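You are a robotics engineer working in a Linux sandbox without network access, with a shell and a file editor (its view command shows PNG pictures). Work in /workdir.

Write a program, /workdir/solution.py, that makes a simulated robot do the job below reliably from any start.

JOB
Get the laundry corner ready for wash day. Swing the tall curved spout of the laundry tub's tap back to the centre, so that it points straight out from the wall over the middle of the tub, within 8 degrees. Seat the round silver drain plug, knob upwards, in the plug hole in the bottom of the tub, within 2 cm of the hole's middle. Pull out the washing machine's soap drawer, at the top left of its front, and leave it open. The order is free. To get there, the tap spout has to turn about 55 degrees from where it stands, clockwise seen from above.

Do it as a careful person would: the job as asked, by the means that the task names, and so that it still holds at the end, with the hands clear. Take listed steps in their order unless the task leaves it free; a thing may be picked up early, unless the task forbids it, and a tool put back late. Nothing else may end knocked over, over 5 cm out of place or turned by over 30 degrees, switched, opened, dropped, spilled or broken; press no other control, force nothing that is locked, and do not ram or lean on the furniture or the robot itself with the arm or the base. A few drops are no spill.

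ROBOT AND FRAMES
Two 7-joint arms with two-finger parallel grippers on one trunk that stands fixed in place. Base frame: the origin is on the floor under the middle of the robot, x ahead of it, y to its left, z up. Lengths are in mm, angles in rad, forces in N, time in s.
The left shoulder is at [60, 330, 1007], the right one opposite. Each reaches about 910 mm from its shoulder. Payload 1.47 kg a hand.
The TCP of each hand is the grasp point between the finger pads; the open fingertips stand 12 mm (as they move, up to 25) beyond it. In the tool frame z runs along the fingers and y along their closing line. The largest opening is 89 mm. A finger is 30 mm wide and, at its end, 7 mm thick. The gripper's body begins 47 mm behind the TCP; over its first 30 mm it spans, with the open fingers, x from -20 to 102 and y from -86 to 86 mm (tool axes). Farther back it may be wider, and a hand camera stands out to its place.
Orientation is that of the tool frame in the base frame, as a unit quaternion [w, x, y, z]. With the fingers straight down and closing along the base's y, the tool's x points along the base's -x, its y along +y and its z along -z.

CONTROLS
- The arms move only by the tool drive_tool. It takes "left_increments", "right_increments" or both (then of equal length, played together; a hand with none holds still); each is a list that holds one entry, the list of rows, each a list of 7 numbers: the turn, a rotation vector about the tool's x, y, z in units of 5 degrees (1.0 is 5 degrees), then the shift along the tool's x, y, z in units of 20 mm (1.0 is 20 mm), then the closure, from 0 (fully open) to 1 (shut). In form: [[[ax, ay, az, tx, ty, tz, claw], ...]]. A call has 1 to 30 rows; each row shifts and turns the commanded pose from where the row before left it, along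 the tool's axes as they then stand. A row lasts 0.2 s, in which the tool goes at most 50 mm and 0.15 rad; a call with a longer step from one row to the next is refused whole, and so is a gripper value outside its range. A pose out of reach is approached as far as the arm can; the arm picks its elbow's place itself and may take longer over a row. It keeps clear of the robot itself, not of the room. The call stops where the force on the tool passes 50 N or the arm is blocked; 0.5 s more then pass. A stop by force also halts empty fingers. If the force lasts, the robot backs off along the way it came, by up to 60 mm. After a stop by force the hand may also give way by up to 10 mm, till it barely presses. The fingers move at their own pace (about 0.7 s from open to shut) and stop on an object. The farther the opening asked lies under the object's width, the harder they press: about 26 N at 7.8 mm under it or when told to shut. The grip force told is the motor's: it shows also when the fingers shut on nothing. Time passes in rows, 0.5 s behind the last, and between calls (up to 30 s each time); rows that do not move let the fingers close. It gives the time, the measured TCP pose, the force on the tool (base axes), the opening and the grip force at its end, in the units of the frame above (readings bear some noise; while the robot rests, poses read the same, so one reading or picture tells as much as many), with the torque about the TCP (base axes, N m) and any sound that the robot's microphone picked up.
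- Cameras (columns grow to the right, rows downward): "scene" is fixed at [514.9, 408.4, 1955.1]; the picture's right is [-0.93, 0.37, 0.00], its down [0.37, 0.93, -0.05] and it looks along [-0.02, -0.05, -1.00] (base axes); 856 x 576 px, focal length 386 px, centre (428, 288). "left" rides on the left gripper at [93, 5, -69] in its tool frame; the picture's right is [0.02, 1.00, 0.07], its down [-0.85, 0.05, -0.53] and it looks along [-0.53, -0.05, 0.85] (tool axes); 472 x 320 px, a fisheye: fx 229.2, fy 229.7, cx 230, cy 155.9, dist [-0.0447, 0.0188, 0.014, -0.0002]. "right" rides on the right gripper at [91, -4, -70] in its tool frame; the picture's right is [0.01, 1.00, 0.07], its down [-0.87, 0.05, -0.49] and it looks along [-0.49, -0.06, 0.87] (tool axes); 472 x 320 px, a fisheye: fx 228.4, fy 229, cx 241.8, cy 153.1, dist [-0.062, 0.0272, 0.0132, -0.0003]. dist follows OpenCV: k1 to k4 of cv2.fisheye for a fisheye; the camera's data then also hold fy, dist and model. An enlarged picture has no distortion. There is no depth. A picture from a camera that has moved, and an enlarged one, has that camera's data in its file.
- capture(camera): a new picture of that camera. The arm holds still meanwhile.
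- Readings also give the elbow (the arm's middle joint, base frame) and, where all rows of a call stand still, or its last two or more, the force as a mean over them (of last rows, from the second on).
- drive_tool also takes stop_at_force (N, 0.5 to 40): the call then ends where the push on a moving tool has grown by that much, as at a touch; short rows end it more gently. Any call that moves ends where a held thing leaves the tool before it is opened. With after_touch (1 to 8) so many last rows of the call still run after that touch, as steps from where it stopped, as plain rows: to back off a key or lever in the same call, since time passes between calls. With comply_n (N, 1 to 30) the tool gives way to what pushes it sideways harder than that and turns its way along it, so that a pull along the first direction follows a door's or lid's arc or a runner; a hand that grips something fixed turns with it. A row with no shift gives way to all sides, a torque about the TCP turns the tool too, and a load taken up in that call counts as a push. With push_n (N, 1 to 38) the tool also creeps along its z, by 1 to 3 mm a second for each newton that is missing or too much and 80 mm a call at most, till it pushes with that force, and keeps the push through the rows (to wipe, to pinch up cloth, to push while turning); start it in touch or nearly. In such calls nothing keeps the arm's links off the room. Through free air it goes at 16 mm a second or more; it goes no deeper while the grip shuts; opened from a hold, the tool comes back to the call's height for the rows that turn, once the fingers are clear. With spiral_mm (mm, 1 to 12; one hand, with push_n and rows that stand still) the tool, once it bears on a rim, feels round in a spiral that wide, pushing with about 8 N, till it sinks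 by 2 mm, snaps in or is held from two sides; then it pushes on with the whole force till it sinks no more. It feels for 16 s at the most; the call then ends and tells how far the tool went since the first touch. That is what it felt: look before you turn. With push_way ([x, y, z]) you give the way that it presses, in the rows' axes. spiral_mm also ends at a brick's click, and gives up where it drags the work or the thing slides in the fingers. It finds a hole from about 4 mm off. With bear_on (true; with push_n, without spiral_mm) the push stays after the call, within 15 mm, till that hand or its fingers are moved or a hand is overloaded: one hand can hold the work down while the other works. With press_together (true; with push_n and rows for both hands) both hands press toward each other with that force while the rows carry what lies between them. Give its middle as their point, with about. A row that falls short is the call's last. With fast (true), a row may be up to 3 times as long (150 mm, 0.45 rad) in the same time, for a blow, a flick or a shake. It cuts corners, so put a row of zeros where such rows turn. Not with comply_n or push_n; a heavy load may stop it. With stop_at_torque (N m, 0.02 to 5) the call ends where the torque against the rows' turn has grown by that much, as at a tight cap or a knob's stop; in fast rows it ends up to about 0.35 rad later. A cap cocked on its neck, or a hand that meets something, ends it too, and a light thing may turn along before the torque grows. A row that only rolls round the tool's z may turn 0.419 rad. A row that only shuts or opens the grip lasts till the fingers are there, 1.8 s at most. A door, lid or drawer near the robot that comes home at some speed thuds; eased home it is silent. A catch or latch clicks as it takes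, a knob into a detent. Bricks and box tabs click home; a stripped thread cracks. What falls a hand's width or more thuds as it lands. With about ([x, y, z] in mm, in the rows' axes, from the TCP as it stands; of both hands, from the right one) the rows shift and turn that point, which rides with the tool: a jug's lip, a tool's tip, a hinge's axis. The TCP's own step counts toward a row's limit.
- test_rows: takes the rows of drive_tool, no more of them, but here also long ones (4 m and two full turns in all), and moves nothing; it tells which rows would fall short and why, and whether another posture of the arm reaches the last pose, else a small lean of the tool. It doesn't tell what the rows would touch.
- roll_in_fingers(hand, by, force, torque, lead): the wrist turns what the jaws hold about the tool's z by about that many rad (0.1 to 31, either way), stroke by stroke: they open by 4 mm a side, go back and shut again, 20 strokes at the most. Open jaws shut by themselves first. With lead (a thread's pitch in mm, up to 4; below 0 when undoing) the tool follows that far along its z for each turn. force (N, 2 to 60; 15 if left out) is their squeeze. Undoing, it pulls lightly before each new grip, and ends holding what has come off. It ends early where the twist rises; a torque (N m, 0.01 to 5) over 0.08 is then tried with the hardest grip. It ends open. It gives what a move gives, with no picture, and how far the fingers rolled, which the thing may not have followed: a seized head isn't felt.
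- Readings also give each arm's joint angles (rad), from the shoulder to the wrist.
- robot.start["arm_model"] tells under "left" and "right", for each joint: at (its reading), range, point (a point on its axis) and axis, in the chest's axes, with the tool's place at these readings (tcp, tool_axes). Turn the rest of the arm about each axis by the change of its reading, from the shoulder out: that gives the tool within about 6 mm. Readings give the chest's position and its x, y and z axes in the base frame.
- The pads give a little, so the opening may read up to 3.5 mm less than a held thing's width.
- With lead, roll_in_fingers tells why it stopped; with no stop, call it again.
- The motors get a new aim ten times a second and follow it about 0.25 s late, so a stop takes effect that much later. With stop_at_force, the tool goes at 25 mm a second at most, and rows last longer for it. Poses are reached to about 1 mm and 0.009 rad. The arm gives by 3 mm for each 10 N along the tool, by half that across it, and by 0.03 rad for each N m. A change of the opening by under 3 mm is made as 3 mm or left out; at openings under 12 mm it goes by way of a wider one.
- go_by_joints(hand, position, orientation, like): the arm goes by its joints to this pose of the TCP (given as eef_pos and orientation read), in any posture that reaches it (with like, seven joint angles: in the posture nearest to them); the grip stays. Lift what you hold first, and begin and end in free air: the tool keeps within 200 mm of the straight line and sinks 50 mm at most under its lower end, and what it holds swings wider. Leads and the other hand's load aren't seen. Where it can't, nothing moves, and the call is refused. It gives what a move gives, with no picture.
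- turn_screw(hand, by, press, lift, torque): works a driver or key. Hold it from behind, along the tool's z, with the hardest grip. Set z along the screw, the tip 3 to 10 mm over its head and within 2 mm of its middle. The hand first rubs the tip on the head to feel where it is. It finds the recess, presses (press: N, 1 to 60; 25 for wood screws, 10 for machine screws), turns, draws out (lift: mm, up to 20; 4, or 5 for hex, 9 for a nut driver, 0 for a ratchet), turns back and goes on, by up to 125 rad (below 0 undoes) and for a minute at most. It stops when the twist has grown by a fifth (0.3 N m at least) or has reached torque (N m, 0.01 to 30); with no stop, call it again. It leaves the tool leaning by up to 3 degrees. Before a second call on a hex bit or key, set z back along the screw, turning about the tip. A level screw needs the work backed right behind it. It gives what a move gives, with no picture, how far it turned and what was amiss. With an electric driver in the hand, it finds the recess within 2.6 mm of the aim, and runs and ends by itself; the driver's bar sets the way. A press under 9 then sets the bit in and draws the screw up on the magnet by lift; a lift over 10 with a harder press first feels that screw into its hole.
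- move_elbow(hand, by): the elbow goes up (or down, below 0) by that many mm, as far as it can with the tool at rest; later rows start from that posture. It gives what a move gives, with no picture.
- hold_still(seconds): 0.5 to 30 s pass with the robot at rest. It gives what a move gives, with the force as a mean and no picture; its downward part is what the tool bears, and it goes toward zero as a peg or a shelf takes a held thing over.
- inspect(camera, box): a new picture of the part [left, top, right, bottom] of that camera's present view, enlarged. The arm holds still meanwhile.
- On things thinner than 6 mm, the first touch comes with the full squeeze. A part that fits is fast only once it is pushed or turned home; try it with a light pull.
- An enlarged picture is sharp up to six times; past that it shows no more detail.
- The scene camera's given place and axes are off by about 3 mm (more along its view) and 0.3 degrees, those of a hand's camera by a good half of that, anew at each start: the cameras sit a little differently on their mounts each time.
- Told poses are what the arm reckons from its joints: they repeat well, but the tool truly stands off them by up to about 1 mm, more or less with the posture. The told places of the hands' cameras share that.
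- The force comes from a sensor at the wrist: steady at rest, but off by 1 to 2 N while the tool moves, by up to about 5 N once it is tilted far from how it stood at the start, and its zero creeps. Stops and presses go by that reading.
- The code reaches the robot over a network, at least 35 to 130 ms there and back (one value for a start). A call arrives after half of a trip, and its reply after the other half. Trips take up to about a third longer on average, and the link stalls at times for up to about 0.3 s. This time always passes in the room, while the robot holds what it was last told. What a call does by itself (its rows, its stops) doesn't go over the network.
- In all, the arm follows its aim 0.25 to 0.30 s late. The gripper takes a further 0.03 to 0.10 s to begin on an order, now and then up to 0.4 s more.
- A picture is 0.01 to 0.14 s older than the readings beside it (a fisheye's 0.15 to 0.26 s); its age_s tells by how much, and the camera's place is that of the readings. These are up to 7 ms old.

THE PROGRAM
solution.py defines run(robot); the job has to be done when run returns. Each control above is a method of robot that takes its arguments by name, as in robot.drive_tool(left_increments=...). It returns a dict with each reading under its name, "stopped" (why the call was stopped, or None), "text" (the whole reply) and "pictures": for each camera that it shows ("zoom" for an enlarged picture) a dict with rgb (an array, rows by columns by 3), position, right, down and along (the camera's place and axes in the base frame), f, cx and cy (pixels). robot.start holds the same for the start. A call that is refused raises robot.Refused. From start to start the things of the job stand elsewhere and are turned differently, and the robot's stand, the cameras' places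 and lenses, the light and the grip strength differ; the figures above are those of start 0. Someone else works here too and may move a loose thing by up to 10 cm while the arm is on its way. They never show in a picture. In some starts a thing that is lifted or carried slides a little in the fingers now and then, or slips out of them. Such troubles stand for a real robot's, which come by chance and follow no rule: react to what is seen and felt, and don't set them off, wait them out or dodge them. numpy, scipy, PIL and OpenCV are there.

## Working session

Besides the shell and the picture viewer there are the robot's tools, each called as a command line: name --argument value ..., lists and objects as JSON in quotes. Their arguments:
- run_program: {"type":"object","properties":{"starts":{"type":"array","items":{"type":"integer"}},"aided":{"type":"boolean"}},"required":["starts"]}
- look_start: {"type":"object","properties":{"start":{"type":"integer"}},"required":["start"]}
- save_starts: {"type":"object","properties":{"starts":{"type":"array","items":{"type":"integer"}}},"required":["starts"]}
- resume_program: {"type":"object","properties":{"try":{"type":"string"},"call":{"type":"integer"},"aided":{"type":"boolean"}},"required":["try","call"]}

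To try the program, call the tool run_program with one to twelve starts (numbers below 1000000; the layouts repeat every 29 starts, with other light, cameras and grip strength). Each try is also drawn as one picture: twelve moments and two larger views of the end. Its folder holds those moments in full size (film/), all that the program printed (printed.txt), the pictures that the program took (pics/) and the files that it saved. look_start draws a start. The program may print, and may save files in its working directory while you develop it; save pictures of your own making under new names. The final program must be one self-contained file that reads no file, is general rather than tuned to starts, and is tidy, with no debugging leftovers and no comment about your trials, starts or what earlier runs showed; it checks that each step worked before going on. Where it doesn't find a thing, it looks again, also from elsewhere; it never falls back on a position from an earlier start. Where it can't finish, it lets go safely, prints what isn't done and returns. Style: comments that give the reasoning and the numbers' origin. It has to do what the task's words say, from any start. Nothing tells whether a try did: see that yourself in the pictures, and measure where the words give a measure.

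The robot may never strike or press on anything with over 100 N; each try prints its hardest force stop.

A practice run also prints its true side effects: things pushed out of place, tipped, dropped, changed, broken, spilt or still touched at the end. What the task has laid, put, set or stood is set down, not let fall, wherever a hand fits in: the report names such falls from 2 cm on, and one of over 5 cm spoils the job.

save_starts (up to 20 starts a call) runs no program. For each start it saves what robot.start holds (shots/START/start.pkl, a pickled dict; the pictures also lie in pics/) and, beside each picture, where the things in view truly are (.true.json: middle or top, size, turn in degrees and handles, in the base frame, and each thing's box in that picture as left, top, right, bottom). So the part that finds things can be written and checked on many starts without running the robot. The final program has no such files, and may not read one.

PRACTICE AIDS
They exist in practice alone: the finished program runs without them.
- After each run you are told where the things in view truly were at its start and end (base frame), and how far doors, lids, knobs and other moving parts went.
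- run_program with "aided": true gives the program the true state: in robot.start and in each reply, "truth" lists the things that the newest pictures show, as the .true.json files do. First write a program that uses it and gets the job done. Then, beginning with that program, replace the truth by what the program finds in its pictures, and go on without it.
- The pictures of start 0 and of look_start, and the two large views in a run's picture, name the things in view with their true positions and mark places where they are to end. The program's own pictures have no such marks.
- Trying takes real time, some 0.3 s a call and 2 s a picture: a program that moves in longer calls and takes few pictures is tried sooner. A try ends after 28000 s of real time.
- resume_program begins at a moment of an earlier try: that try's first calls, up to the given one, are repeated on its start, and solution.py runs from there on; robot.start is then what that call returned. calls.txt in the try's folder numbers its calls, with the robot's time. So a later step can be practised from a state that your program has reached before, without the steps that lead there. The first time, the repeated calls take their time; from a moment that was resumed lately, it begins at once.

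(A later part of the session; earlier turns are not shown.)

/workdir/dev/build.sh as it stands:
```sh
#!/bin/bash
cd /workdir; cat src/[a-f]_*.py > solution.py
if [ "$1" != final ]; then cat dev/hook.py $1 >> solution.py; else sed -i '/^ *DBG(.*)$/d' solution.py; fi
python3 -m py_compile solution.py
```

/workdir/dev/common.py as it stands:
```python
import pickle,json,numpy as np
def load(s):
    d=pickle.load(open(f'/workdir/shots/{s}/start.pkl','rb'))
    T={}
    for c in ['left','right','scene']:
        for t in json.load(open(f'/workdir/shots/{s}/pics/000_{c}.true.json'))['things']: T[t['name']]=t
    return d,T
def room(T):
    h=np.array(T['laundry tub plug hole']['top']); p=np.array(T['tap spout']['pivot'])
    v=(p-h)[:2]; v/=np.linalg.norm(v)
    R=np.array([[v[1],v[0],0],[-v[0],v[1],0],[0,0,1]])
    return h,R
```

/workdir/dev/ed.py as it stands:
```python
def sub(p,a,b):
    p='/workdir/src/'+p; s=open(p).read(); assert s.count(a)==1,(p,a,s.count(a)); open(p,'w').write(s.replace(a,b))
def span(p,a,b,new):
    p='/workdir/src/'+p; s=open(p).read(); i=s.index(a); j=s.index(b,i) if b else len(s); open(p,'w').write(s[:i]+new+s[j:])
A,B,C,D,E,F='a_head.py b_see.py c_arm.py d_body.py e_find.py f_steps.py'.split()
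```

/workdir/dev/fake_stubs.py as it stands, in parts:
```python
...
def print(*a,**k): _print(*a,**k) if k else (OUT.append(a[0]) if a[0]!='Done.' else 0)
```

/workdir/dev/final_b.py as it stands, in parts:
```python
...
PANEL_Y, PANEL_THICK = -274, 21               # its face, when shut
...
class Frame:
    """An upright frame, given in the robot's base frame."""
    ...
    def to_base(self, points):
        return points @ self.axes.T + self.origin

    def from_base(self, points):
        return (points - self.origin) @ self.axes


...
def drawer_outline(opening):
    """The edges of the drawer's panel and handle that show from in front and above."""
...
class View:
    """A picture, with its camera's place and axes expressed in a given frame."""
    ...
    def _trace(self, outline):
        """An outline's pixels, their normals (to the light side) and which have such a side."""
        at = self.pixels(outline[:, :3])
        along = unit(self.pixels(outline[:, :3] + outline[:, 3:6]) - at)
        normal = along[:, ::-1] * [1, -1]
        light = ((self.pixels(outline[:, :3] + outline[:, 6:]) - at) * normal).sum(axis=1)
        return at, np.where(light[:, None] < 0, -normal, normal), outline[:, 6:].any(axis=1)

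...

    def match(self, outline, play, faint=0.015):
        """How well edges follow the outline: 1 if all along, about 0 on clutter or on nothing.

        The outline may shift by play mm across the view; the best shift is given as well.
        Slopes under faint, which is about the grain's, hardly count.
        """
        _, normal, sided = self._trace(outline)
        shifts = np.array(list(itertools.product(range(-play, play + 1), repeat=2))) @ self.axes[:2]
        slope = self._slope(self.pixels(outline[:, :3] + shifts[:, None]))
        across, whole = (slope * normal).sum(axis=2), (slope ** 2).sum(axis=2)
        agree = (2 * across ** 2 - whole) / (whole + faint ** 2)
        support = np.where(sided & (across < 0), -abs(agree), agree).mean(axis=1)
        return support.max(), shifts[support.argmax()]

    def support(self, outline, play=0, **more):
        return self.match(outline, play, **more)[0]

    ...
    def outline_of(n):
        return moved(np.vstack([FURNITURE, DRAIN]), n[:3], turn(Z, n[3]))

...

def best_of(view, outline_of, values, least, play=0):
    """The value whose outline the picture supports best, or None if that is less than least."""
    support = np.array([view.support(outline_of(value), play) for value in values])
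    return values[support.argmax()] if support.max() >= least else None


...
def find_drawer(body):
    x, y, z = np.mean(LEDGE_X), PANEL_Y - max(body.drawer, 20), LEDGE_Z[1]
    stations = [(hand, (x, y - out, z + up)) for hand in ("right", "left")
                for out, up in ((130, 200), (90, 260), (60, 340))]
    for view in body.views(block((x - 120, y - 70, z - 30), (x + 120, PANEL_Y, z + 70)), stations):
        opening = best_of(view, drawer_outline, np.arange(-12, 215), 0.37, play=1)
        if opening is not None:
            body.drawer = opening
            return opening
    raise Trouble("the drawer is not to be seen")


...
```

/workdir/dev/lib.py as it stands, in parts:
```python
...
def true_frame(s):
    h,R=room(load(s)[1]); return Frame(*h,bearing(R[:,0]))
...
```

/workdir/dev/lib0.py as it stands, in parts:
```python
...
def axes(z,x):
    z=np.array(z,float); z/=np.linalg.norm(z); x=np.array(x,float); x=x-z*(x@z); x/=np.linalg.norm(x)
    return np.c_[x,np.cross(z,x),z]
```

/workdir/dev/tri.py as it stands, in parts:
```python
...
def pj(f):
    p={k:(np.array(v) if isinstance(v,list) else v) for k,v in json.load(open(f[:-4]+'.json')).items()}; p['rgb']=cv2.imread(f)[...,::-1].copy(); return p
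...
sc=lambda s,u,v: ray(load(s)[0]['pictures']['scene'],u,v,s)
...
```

```bash
cd /workdir && cat > dev/t_dr6.py <<'EOF'
import pickle,numpy as np
np.set_printoptions(precision=2,suppress=True,linewidth=200)
D=sorted(pickle.load(open('/tmp/dr5_0.pkl','rb'))+pickle.load(open('/tmp/dr5_1.pkl','rb')),key=lambda d:d[0])
vals=np.arange(-12,215); DX=np.arange(-15,15.1,1.5); DZ=np.arange(-6,6.1,2)
def ev(s): 
    i=s.argmax(); return vals[i],s.max(),s[abs(vals-vals[i])>10].max()
R=[]
for f,n,eye,s1,M in D:
    a=ev(s1); m=M[:,abs(DX)<=12,3]; b=ev(m.max(1)); dx=DX[abs(DX)<=12][m[m.max(1).argmax()].argmax()]
    c=ev(M.reshape(len(vals),-1).max(1)); i,j,k=np.unravel_index(M.argmax(),M.shape)
    R.append([*a,a[1]-a[2],*b,b[1]-b[2],dx,*c,c[1]-c[2],DX[j],DZ[k]])
    if abs(a[0]-b[0])>4 or a[1]<0.39 or b[1]<0.42 or b[1]-b[2]<0.1 or abs(dx)>6: print(f[14:],int(eye[2]),np.array(R[-1]))
print(np.percentile(R,[0,1,5,25,50,75,95,99,100],axis=0))
EOF
python3 dev/t_dr6.py
```

```text
017_start124/pics/146_zoom.png 417 [194.     0.38   0.21   0.17 191.     0.6    0.23   0.37  -4.5  191.     0.6    0.28   0.33  -4.5    0.  ]
017_start125/pics/069_zoom.png 417 [26.    0.34  0.26  0.08 28.    0.34  0.25  0.09 -1.5  34.    0.41  0.34  0.07 -7.5   6.  ]
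017_start125/pics/071_zoom.png 476 [29.    0.42  0.38  0.04 29.    0.47  0.39  0.09 -3.   32.    0.48  0.39  0.09 -3.    4.  ]
017_start128/pics/111_zoom.png 416 [82.    0.39  0.3   0.09 81.    0.57  0.29  0.28 -6.   80.    0.57  0.31  0.27 -6.   -2.  ]
017_start128/pics/125_zoom.png 416 [194.     0.32   0.22   0.11 192.     0.55   0.26   0.29  -9.   192.     0.55   0.3    0.26  -9.     0.  ]
017_start128/pics/127_zoom.png 476 [191.     0.41   0.23   0.18 191.     0.58   0.26   0.32  -7.5  191.     0.58   0.28   0.3   -7.5    0.  ]
017_start128/pics/129_zoom.png 556 [190.     0.49   0.22   0.28 191.     0.67   0.29   0.38  -7.5  191.     0.68   0.3    0.38  -7.5    2.  ]
017_start130/pics/106_zoom.png 556 [190.     0.44   0.23   0.21 186.     0.67   0.28   0.39  -7.5  186.     0.67   0.3    0.37  -7.5    0.  ]
017_start131/pics/070_zoom.png 416 [ 4.    0.4   0.36  0.04  5.    0.45  0.36  0.09  6.   -1.    0.63  0.38  0.25  6.   -6.  ]
017_start131/pics/072_zoom.png 477 [ 3.    0.45  0.28  0.17  2.    0.5   0.37  0.13  7.5  -1.    0.56  0.39  0.17  4.5  -6.  ]
019_start133/pics/081_zoom.png 416 [30.    0.49  0.24  0.25 25.    0.52  0.34  0.18  4.5  25.    0.57  0.37  0.21  4.5  -2.  ]
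019_start134/pics/066_zoom.png 416 [26.    0.39  0.22  0.17 25.    0.48  0.26  0.21  3.   24.    0.58  0.36  0.22  3.    4.  ]
019_start138/pics/066_zoom.png 416 [ 6.    0.4   0.34  0.06 10.    0.42  0.39  0.03 -6.    4.    0.58  0.35  0.23 -1.5  -6.  ]
019_start138/pics/083_zoom.png 416 [183.     0.38   0.23   0.15 183.     0.59   0.3    0.29  -7.5  182.     0.6    0.3    0.3   -7.5   -2.  ]
019_start142/pics/077_zoom.png 417 [31.    0.42  0.28  0.15 31.    0.41  0.29  0.12 -1.5  33.    0.45  0.39  0.06 -1.5   4.  ]
020_start12/pics/093_zoom.png 418 [84.    0.35  0.2   0.15 86.    0.32  0.26  0.06 -1.5  86.    0.42  0.28  0.14 -1.5   6.  ]
020_start130/pics/058_zoom.png 418 [-6.    0.28  0.27  0.01 37.    0.49  0.33  0.17 -6.   37.    0.49  0.35  0.14 -6.    0.  ]
020_start138/pics/059_zoom.png 417 [ 5.    0.4   0.34  0.07 10.    0.43  0.4   0.02 -6.    4.    0.58  0.35  0.22  0.   -6.  ]
020_start138/pics/079_zoom.png 417 [195.     0.38   0.23   0.15 194.     0.68   0.29   0.39  -7.5  194.     0.68   0.31   0.38  -7.5    0.  ]
021_start204/pics/135_zoom.png 418 [192.     0.37   0.24   0.12 198.     0.62   0.25   0.38  -6.   201.     0.69   0.36   0.33  -7.5    6.  ]
021_start206/pics/059_zoom.png 417 [ 4.    0.41  0.31  0.1   5.    0.53  0.32  0.21  7.5   1.    0.64  0.37  0.27  4.5  -4.  ]
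021_start209/pics/068_zoom.png 417 [32.    0.41  0.27  0.14 37.    0.48  0.32  0.16 -6.   38.    0.48  0.37  0.12 -6.    2.  ]
021_start210/pics/060_zoom.png 416 [13.    0.4   0.32  0.08 15.    0.41  0.32  0.08  1.5  11.    0.53  0.33  0.21  1.5  -6.  ]
021_start211/pics/054_zoom.png 417 [30.    0.39  0.27  0.11 28.    0.44  0.3   0.14  3.   32.    0.47  0.34  0.13  3.    2.  ]
022_start213/pics/056_zoom.png 417 [ 14.     0.33   0.32   0.01   1.     0.59   0.32   0.27  -9.     0.     0.66   0.37   0.29 -10.5   -2.  ]
022_start215/pics/081_zoom.png 416 [35.    0.36  0.3   0.06 36.    0.48  0.33  0.15 -3.   38.    0.55  0.44  0.11 -3.    4.  ]
022_start220/pics/103_zoom.png 417 [40.    0.35  0.23  0.12 39.    0.41  0.23  0.18 -3.   41.    0.51  0.41  0.1  -4.5   6.  ]
022_start223/pics/070_zoom.png 416 [38.    0.43  0.25  0.18 35.    0.41  0.29  0.13  3.   40.    0.48  0.35  0.13  0.    6.  ]
023_start1317/pics/085_zoom.png 417 [25.    0.31  0.24  0.07 27.    0.49  0.35  0.14  7.5  27.    0.66  0.39  0.27  7.5   4.  ]
023_start1317/pics/087_zoom.png 477 [28.    0.38  0.36  0.02 28.    0.62  0.36  0.26  7.5  28.    0.62  0.39  0.22  7.5   0.  ]
023_start1317/pics/104_zoom.png 416 [80.    0.38  0.19  0.19 84.    0.5   0.22  0.28  4.5  84.    0.61  0.38  0.23  4.5   4.  ]
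023_start1317/pics/127_zoom.png 416 [192.     0.3    0.24   0.06 198.     0.5    0.39   0.11   4.5  197.     0.57   0.39   0.17   4.5    4.  ]
023_start224/pics/084_zoom.png 417 [197.     0.34   0.25   0.09 197.     0.65   0.32   0.32  -6.   197.     0.65   0.35   0.29  -6.     0.  ]
023_start227/pics/056_zoom.png 417 [45.    0.33  0.29  0.04 44.    0.46  0.34  0.12 -7.5  41.    0.48  0.36  0.12 -6.   -2.  ]
023_start314159/pics/058_zoom.png 416 [31.    0.36  0.25  0.1  35.    0.42  0.27  0.14 -4.5  35.    0.55  0.35  0.2  -4.5   4.  ]
023_start4242/pics/114_zoom.png 416 [96.    0.37  0.31  0.06 94.    0.55  0.36  0.2   6.   94.    0.55  0.38  0.18  6.    0.  ]
023_start650123/pics/158_zoom.png 417 [26.    0.38  0.3   0.08 31.    0.44  0.28  0.16  4.5  31.    0.48  0.42  0.06  3.    6.  ]
026_start301/pics/054_zoom.png 416 [86.    0.3   0.28  0.02 37.    0.45  0.35  0.1  -7.5  38.    0.48  0.37  0.11 -7.5   2.  ]
026_start306/pics/102_zoom.png 417 [25.    0.36  0.25  0.11 26.    0.49  0.33  0.15 -3.   27.    0.55  0.38  0.18 -3.    2.  ]
028_start12/pics/100_zoom.png 416 [82.    0.44  0.21  0.23 82.    0.41  0.23  0.18  1.5  85.    0.46  0.37  0.1   0.    6.  ]
028_start219/pics/093_zoom.png 416 [196.     0.36   0.25   0.11 195.     0.57   0.3    0.27   4.5  198.     0.63   0.35   0.28   3.     6.  ]
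028_start222/pics/058_zoom.png 417 [37.    0.34  0.31  0.03 34.    0.52  0.35  0.17 -6.   36.    0.59  0.4   0.19 -4.5   4.  ]
028_start222/pics/079_zoom.png 416 [197.     0.38   0.23   0.15 197.     0.64   0.24   0.39  -4.5  200.     0.68   0.36   0.32  -6.     6.  ]
028_start305/pics/096_zoom.png 416 [ 9.    0.46  0.37  0.09 10.    0.44  0.36  0.08  0.    6.    0.62  0.34  0.27  1.5  -6.  ]
029_start407/pics/143_zoom.png 417 [170.     0.36   0.31   0.04 168.     0.67   0.26   0.4   -6.   167.     0.7    0.35   0.35  -6.     2.  ]
029_start408/pics/098_zoom.png 416 [ 3.    0.28  0.27  0.01 81.    0.54  0.28  0.26 -6.   82.    0.54  0.33  0.22 -6.    2.  ]
029_start409/pics/099_zoom.png 416 [188.     0.41   0.2    0.2  194.     0.55   0.27   0.28  -3.   195.     0.58   0.36   0.21  -3.     4.  ]
029_start411/pics/059_zoom.png 416 [32.    0.37  0.27  0.1  39.    0.46  0.33  0.14 -4.5  38.    0.53  0.36  0.17 -6.    4.  ]
029_start411/pics/061_zoom.png 477 [12.    0.43  0.42  0.02 36.    0.56  0.43  0.13 -4.5  40.    0.59  0.43  0.16 -6.    6.  ]
[[ -6.     0.28   0.14   0.01  -4.     0.32   0.19   0.02  -9.    -4.     0.41   0.25   0.06 -10.5   -6.  ]
 [ -1.     0.3    0.17   0.02  -0.44   0.41   0.22   0.07  -7.5   -2.44   0.46   0.27   0.08  -7.5   -6.  ]
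 [  1.8    0.35   0.19   0.06   1.8    0.44   0.24   0.12  -6.    -0.2    0.48   0.28   0.12  -6.    -6.  ]
 [ 30.     0.44   0.22   0.19  30.     0.49   0.27   0.19  -3.    31.     0.55   0.33   0.19  -3.    -2.  ]
 [ 86.     0.5    0.25   0.25  85.     0.55   0.3    0.26  -1.5   86.     0.6    0.36   0.25  -1.5    2.  ]
 [192.     0.56   0.28   0.33 192.     0.61   0.32   0.31   1.5  192.     0.64   0.38   0.3    0.     4.  ]
 [199.2    0.66   0.35   0.43 199.2    0.67   0.38   0.39   4.5  200.     0.7    0.42   0.36   3.3    6.  ]
 [202.44   0.74   0.38   0.5  202.     0.73   0.41   0.4    7.5  202.     0.74   0.44   0.38   6.     6.  ]
 [203.     0.75   0.42   0.53 203.     0.75   0.44   0.43   7.5  205.     0.75   0.46   0.39   7.5    6.  ]]
```

save_starts --starts '[132,133,134,135,136,137,138,139,140,141,142,143,144,145,146,147,148,200,201,202]'

```text
shots/132: start.pkl, pics/000_scene.true.json, pics/000_right.true.json, pics/000_left.true.json
shots/133: start.pkl, pics/000_scene.true.json, pics/000_right.true.json, pics/000_left.true.json
shots/134: start.pkl, pics/000_scene.true.json, pics/000_right.true.json, pics/000_left.true.json
shots/135: start.pkl, pics/000_scene.true.json, pics/000_right.true.json, pics/000_left.true.json
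shots/136: start.pkl, pics/000_scene.true.json, pics/000_right.true.json, pics/000_left.true.json
shots/137: start.pkl, pics/000_scene.true.json, pics/000_right.true.json, pics/000_left.true.json
shots/138: start.pkl, pics/000_scene.true.json, pics/000_right.true.json, pics/000_left.true.json
shots/139: start.pkl, pics/000_scene.true.json, pics/000_right.true.json, pics/000_left.true.json
shots/140: start.pkl, pics/000_scene.true.json, pics/000_right.true.json, pics/000_left.true.json
shots/141: start.pkl, pics/000_scene.true.json, pics/000_right.true.json, pics/000_left.true.json
shots/142: start.pkl, pics/000_scene.true.json, pics/000_right.true.json, pics/000_left.true.json
shots/143: start.pkl, pics/000_scene.true.json, pics/000_right.true.json, pics/000_left.true.json
shots/144: start.pkl, pics/000_scene.true.json, pics/000_right.true.json, pics/000_left.true.json
shots/145: start.pkl, pics/000_scene.true.json, pics/000_right.true.json, pics/000_left.true.json
shots/146: start.pkl, pics/000_scene.true.json, pics/000_right.true.json, pics/000_left.true.json
shots/147: start.pkl, pics/000_scene.true.json, pics/000_right.true.json, pics/000_left.true.json
shots/148: start.pkl, pics/000_scene.true.json, pics/000_right.true.json, pics/000_left.true.json
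shots/200: start.pkl, pics/000_scene.true.json, pics/000_right.true.json, pics/000_left.true.json
shots/201: start.pkl, pics/000_scene.true.json, pics/000_right.true.json, pics/000_left.true.json
shots/202: start.pkl, pics/000_scene.true.json, pics/000_right.true.json, pics/000_left.true.json
```

save_starts --starts '[203,204,205,206,207,208,209,210,211,212,213,214,215,216,217,218,219,220,221,222]'

```text
shots/203: start.pkl, pics/000_scene.true.json, pics/000_right.true.json, pics/000_left.true.json
shots/204: start.pkl, pics/000_scene.true.json, pics/000_right.true.json, pics/000_left.true.json
shots/205: start.pkl, pics/000_scene.true.json, pics/000_right.true.json, pics/000_left.true.json
shots/206: start.pkl, pics/000_scene.true.json, pics/000_right.true.json, pics/000_left.true.json
shots/207: start.pkl, pics/000_scene.true.json, pics/000_right.true.json, pics/000_left.true.json
shots/208: start.pkl, pics/000_scene.true.json, pics/000_right.true.json, pics/000_left.true.json
shots/209: start.pkl, pics/000_scene.true.json, pics/000_right.true.json, pics/000_left.true.json
shots/210: start.pkl, pics/000_scene.true.json, pics/000_right.true.json, pics/000_left.true.json
shots/211: start.pkl, pics/000_scene.true.json, pics/000_right.true.json, pics/000_left.true.json
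shots/212: start.pkl, pics/000_scene.true.json, pics/000_right.true.json, pics/000_left.true.json
shots/213: start.pkl, pics/000_scene.true.json, pics/000_right.true.json, pics/000_left.true.json
shots/214: start.pkl, pics/000_scene.true.json, pics/000_right.true.json, pics/000_left.true.json
shots/215: start.pkl, pics/000_scene.true.json, pics/000_right.true.json, pics/000_left.true.json
shots/216: start.pkl, pics/000_scene.true.json, pics/000_right.true.json, pics/000_left.true.json
shots/217: start.pkl, pics/000_scene.true.json, pics/000_right.true.json, pics/000_left.true.json
shots/218: start.pkl, pics/000_scene.true.json, pics/000_right.true.json, pics/000_left.true.json
shots/219: start.pkl, pics/000_scene.true.json, pics/000_right.true.json, pics/000_left.true.json
shots/220: start.pkl, pics/000_scene.true.json, pics/000_right.true.json, pics/000_left.true.json
shots/221: start.pkl, pics/000_scene.true.json, pics/000_right.true.json, pics/000_left.true.json
shots/222: start.pkl, pics/000_scene.true.json, pics/000_right.true.json, pics/000_left.true.json
```

save_starts --starts '[223,224,225,226,227,228,300,301,302,303,304,305,306,307,308,309,310,311,1317,4242]'

```text
shots/223: start.pkl, pics/000_scene.true.json, pics/000_right.true.json, pics/000_left.true.json
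shots/224: start.pkl, pics/000_scene.true.json, pics/000_right.true.json, pics/000_left.true.json
shots/225: start.pkl, pics/000_scene.true.json, pics/000_right.true.json, pics/000_left.true.json
shots/226: start.pkl, pics/000_scene.true.json, pics/000_right.true.json, pics/000_left.true.json
shots/227: start.pkl, pics/000_scene.true.json, pics/000_right.true.json, pics/000_left.true.json
shots/228: start.pkl, pics/000_scene.true.json, pics/000_right.true.json, pics/000_left.true.json
shots/300: start.pkl, pics/000_scene.true.json, pics/000_right.true.json, pics/000_left.true.json
shots/301: start.pkl, pics/000_scene.true.json, pics/000_right.true.json, pics/000_left.true.json
shots/302: start.pkl, pics/000_scene.true.json, pics/000_right.true.json, pics/000_left.true.json
shots/303: start.pkl, pics/000_scene.true.json, pics/000_right.true.json, pics/000_left.true.json
shots/304: start.pkl, pics/000_scene.true.json, pics/000_right.true.json, pics/000_left.true.json
shots/305: start.pkl, pics/000_scene.true.json, pics/000_right.true.json, pics/000_left.true.json
shots/306: start.pkl, pics/000_scene.true.json, pics/000_right.true.json, pics/000_left.true.json
shots/307: start.pkl, pics/000_scene.true.json, pics/000_right.true.json, pics/000_left.true.json
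shots/308: start.pkl, pics/000_scene.true.json, pics/000_right.true.json, pics/000_left.true.json
shots/309: start.pkl, pics/000_scene.true.json, pics/000_right.true.json, pics/000_left.true.json
shots/310: start.pkl, pics/000_scene.true.json, pics/000_right.true.json, pics/000_left.true.json
shots/311: start.pkl, pics/000_scene.true.json, pics/000_right.true.json, pics/000_left.true.json
shots/1317: start.pkl, pics/000_scene.true.json, pics/000_right.true.json, pics/000_left.true.json
shots/4242: start.pkl, pics/000_scene.true.json, pics/000_right.true.json, pics/000_left.true.json
```

save_starts --starts '[400,401,402,403,404,405,406,407,408,409,410,411,20011,77777,314159,650123,999983]'

```text
shots/400: start.pkl, pics/000_scene.true.json, pics/000_right.true.json, pics/000_left.true.json
shots/401: start.pkl, pics/000_scene.true.json, pics/000_right.true.json, pics/000_left.true.json
shots/402: start.pkl, pics/000_scene.true.json, pics/000_right.true.json, pics/000_left.true.json
shots/403: start.pkl, pics/000_scene.true.json, pics/000_right.true.json, pics/000_left.true.json
shots/404: start.pkl, pics/000_scene.true.json, pics/000_right.true.json, pics/000_left.true.json
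shots/405: start.pkl, pics/000_scene.true.json, pics/000_right.true.json, pics/000_left.true.json
shots/406: start.pkl, pics/000_scene.true.json, pics/000_right.true.json, pics/000_left.true.json
shots/407: start.pkl, pics/000_scene.true.json, pics/000_right.true.json, pics/000_left.true.json
shots/408: start.pkl, pics/000_scene.true.json, pics/000_right.true.json, pics/000_left.true.json
shots/409: start.pkl, pics/000_scene.true.json, pics/000_right.true.json, pics/000_left.true.json
shots/410: start.pkl, pics/000_scene.true.json, pics/000_right.true.json, pics/000_left.true.json
shots/411: start.pkl, pics/000_scene.true.json, pics/000_right.true.json, pics/000_left.true.json
shots/20011: start.pkl, pics/000_scene.true.json, pics/000_right.true.json, pics/000_left.true.json
shots/77777: start.pkl, pics/000_scene.true.json, pics/000_right.true.json, pics/000_left.true.json
shots/314159: start.pkl, pics/000_scene.true.json, pics/000_right.true.json, pics/000_left.true.json
shots/650123: start.pkl, pics/000_scene.true.json, pics/000_right.true.json, pics/000_left.true.json
shots/999983: start.pkl, pics/000_scene.true.json, pics/000_right.true.json, pics/000_left.true.json
```

```bash
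cd /workdir/dev && cat > t_dr7.py <<'EOF'
from lib import *
D=sorted(pickle.load(open('/tmp/dr5_0.pkl','rb'))+pickle.load(open('/tmp/dr5_1.pkl','rb')),key=lambda d:d[0])
vals=np.arange(-12,215); DX=np.arange(-15,15.1,1.5); DZ=np.arange(-6,6.1,2)
h=np.array([520,PANEL_Y,205.])
res={}; allm={}
seen={}
for f,n,eye,s1,M in D:
    run=f.split('/')[3]; s=int(run.split('start')[1]); k=int(f.split('/')[-1][:3])
    first=seen.setdefault(run,k); untouched=k-first<=6
    Ft=true_frame(s); F=Frame(*n); a=load(s)[1]['washing machine soap drawer']['now']
    for name,xr,zr in (('now',None,None),('x9',9,0),('x9z2',9,2),('x9z4',9,4),('x9z6',9,6)):
        if xr is None: sc=s1; o=vals[sc.argmax()]; dz=0
        else:
            m=M[:,abs(DX)<=xr][:,:,abs(DZ)<=zr]; sc=m.reshape(len(vals),-1).max(1); o=vals[sc.argmax()]; dz=DZ[abs(DZ)<=zr][np.unravel_index(m.argmax(),m.shape)[2]]
        second=sc[abs(vals-o)>10].max()
        allm.setdefault(name,[]).append([sc.max(),second,sc.max()-second])
        if untouched:
            e=Ft.from_base(F.to_base(h-o*Y))-(h-a*Y)
            res.setdefault(name,[]).append([e[1],e[2],e[2]+dz])
            if abs(e[1])>7: print(name,f[14:],a,o,e,sc.max())
for k in res:
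    print(k,len(res[k])); print(np.c_[np.percentile(res[k],[0,1,5,50,95,99,100],axis=0),np.percentile(allm[k],[0,1,5,50,95,99,100],axis=0)].T)
EOF
OMP_NUM_THREADS=1 python3 t_dr7.py
```

```text
x9 019_start138/pics/066_zoom.png 0.0 10 [ 3.75 -8.28  4.07] 0.41991958
now 020_start130/pics/058_zoom.png 31.0 -6 [ 2.69 44.13  1.83] 0.27709827581273394
x9 020_start138/pics/059_zoom.png 0.0 10 [ 3.6  -8.3   4.69] 0.42853612
x9 021_start207/pics/086_zoom.png 0.0 10 [ 0.46 -7.05  1.74] 0.50096345
now 022_start213/pics/056_zoom.png 0.0 14 [  3.56 -11.93   0.45] 0.3319109301895983
now 026_start301/pics/054_zoom.png 36.2 86 [  4.1  -44.33  -3.01] 0.2967207020536012
now 029_start411/pics/061_zoom.png 33.6 12 [ 4.77 26.59 -2.27] 0.43483108611146915
now 116
[[-44.33 -11.05  -5.44  -0.81   4.55  23.59  44.13]
 [ -5.31  -4.33  -3.01   0.67   4.55   5.97   7.68]
 [ -5.31  -4.33  -3.01   0.67   4.55   5.97   7.68]
 [  0.28   0.3    0.35   0.5    0.66   0.74   0.75]
 [  0.14   0.17   0.19   0.25   0.35   0.38   0.42]
 [  0.01   0.02   0.06   0.25   0.43   0.5    0.53]]
x9 116
[[-8.3  -8.09 -6.01 -0.47  3.44  4.65  5.02]
 [-5.31 -4.33 -3.01  0.67  4.55  5.97  7.68]
 [-5.31 -4.33 -3.01  0.67  4.55  5.97  7.68]
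 [ 0.32  0.41  0.44  0.55  0.67  0.73  0.75]
 [ 0.19  0.2   0.23  0.28  0.37  0.39  0.43]
 [ 0.02  0.07  0.13  0.27  0.39  0.44  0.47]]
x9z2 116
[[-6.3  -6.09 -4.55 -0.26  3.27  4.02  4.56]
 [-5.31 -4.33 -3.01  0.67  4.55  5.97  7.68]
 [-7.31 -5.19 -3.12  0.23  4.2   6.11  6.92]
 [ 0.34  0.44  0.47  0.57  0.69  0.74  0.75]
 [ 0.19  0.22  0.25  0.3   0.38  0.4   0.43]
 [ 0.06  0.1   0.14  0.27  0.41  0.44  0.48]]
x9z4 116
[[-4.28 -3.93 -2.98 -0.03  3.66  4.02  4.56]
 [-5.31 -4.33 -3.01  0.67  4.55  5.97  7.68]
 [-4.28 -3.86 -3.24  0.25  5.39  6.13  6.92]
 [ 0.4   0.45  0.48  0.6   0.7   0.74  0.75]
 [ 0.21  0.23  0.26  0.32  0.38  0.41  0.43]
 [ 0.08  0.11  0.15  0.27  0.39  0.41  0.44]]
x9z6 116
[[-5.29 -3.93 -2.84 -0.19  3.73  4.64  4.96]
 [-5.31 -4.33 -3.01  0.67  4.55  5.97  7.68]
 [-5.88 -5.7  -4.26  0.34  6.02  6.85  7.38]
 [ 0.41  0.46  0.48  0.6   0.7   0.74  0.75]
 [ 0.24  0.26  0.28  0.34  0.41  0.43  0.46]
 [ 0.06  0.1   0.14  0.26  0.38  0.41  0.44]]
```

```bash
cd /workdir && python3 - <<'EOF'
exec(open('dev/ed.py').read())
sub(B,'''    def match(self, outline, play, faint=0.015):
        """How well edges follow the outline: 1 if all along, about 0 on clutter or on nothing.

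        The outline may shift by play mm across the view; the best shift is given as well.
        Slopes under faint, which is about the grain's, hardly count.
        """
        _, normal, sided = self._trace(outline)
        shifts = np.array(list(itertools.product(range(-play, play + 1), repeat=2))) @ self.axes[:2]
''','''    def match(self, outline, play, faint=0.015, steps=None):
        """How well edges follow the outline: 1 if all along, about 0 on clutter or on nothing.

        The outline may shift by play times either of two steps (unless given, 1 mm across the
        view); the best shift is told as well. Slopes under faint, about the grain's, hardly count.
        """
        _, normal, sided = self._trace(outline)
        counts = np.array(list(itertools.product(range(-play, play + 1), repeat=2)))
        shifts = counts @ (self.axes[:2] if steps is None else steps)
''')
sub(B,'''def best_of(view, outline_of, values, least, play=0):''','''def best_of(view, outline_of, values, least, **leeway):''')
sub(B,'''view.support(outline_of(value), play) for value''','''view.support(outline_of(value), **leeway) for value''')
sub(E,'''        opening = best_of(view, drawer_outline, np.arange(-12, 215), 0.37, play=1)
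''','''        # This far from its origin the frame may be 10 mm off along the wall and 4 mm in height.
        # The long edges alone, which fit the wrong ones too, don't come to a support of 0.45.
        opening = best_of(view, drawer_outline, np.arange(-12, 215), 0.45,
                          play=4, steps=[2.5 * X, Z])
''')
EOF
cat > dev/t_dr8.py <<'EOF'
from lib import *
D=sorted(pickle.load(open('/tmp/dr5_0.pkl','rb'))+pickle.load(open('/tmp/dr5_1.pkl','rb')),key=lambda d:d[0])
vals=np.arange(-12,215); h=np.array([520,PANEL_Y,205.]); seen={}; E=[]; S=[]; t=time.process_time()
for f,n,eye,s1,M in D:
    run=f.split('/')[3]; s=int(run.split('start')[1]); k=int(f.split('/')[-1][:3])
    first=seen.setdefault(run,k); untouched=k-first<=6
    Ft=true_frame(s); F=Frame(*n); a=load(s)[1]['washing machine soap drawer']['now']
    v=View(pj(f),F); sc=np.array([v.support(drawer_outline(o),play=4,steps=[2.5*X,Z]) for o in vals]); o=vals[sc.argmax()]
    second=sc[abs(vals-o)>10].max(); S.append([sc.max(),second,sc.max()-second])
    if sc.max()<0.47 or second>0.41: print(f[14:],o,np.array(S[-1]))
    if untouched: E.append((Ft.from_base(F.to_base(h-o*Y))-(h-a*Y))[1])
print((time.process_time()-t)/len(D),'s each')
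print(np.percentile(E,[0,1,5,50,95,99,100])); print(np.percentile(S,[0,1,5,50,95,99,100],axis=0).T)
EOF
cd dev && OMP_NUM_THREADS=1 python3 t_dr8.py
```

```text
017_start125/pics/069_zoom.png 31 [0.4  0.32 0.08]
019_start137/pics/116_zoom.png 3 [0.7  0.41 0.29]
019_start142/pics/077_zoom.png 33 [0.45 0.35 0.1 ]
020_start12/pics/093_zoom.png 85 [0.38 0.27 0.11]
021_start211/pics/054_zoom.png 32 [0.46 0.31 0.14]
022_start213/pics/058_zoom.png 3 [0.55 0.41 0.14]
022_start223/pics/070_zoom.png 36 [0.45 0.31 0.15]
022_start223/pics/090_zoom.png 196 [0.47 0.27 0.2 ]
023_start227/pics/056_zoom.png 43 [0.47 0.34 0.12]
023_start650123/pics/158_zoom.png 30 [0.43 0.32 0.11]
026_start308/pics/101_zoom.png 82 [0.45 0.22 0.23]
028_start12/pics/100_zoom.png 81 [0.45 0.23 0.22]
029_start411/pics/061_zoom.png 37 [0.59 0.43 0.15]
029_start411/pics/082_zoom.png 201 [0.64 0.42 0.22]
0.5230667306381324 s each
[-4.04 -3.3  -2.98  0.08  3.57  4.19  4.56]
[[0.38 0.44 0.48 0.59 0.7  0.72 0.74]
 [0.22 0.23 0.26 0.32 0.38 0.41 0.43]
 [0.08 0.1  0.14 0.26 0.39 0.42 0.44]]
```

```bash
cd /workdir && python3 - <<'EOF'
exec(open('dev/ed.py').read())
sub(E,'''        # The long edges alone, which fit the wrong ones too, don't come to a support of 0.45.
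        opening = best_of(view, drawer_outline, np.arange(-12, 215), 0.45,
''','''        # The long edges fit their neighbours too, and by themselves give a support of about 0.4.
        opening = best_of(view, drawer_outline, np.arange(-12, 215), 0.42,
''')
EOF
dev/build.sh final && cp solution.py dev/final_c.py && diff dev/final_b.py solution.py; awk 'length>100' solution.py; grep -n "DBG\|truth\|open(" solution.py
```

```text
192c192
<     def match(self, outline, play, faint=0.015):
---
>     def match(self, outline, play, faint=0.015, steps=None):
195,196c195,196
<         The outline may shift by play mm across the view; the best shift is given as well.
<         Slopes under faint, which is about the grain's, hardly count.
---
>         The outline may shift by play times either of two steps (unless given, 1 mm across the
>         view); the best shift is told as well. Slopes under faint, about the grain's, hardly count.
199c199,200
<         shifts = np.array(list(itertools.product(range(-play, play + 1), repeat=2))) @ self.axes[:2]
---
>         counts = np.array(list(itertools.product(range(-play, play + 1), repeat=2)))
>         shifts = counts @ (self.axes[:2] if steps is None else steps)
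283c284
< def best_of(view, outline_of, values, least, play=0):
---
> def best_of(view, outline_of, values, least, **leeway):
285c286
<     support = np.array([view.support(outline_of(value), play) for value in values])
---
>     support = np.array([view.support(outline_of(value), **leeway) for value in values])
844c845,848
<         opening = best_of(view, drawer_outline, np.arange(-12, 215), 0.37, play=1)
---
>         # This far from its origin the frame may be 10 mm off along the wall and 4 mm in height.
>         # The long edges fit their neighbours too, and by themselves give a support of about 0.4.
>         opening = best_of(view, drawer_outline, np.arange(-12, 215), 0.42,
>                           play=4, steps=[2.5 * X, Z])
1136:def fully_open(body):
1167:    goal = fully_open(body)
```

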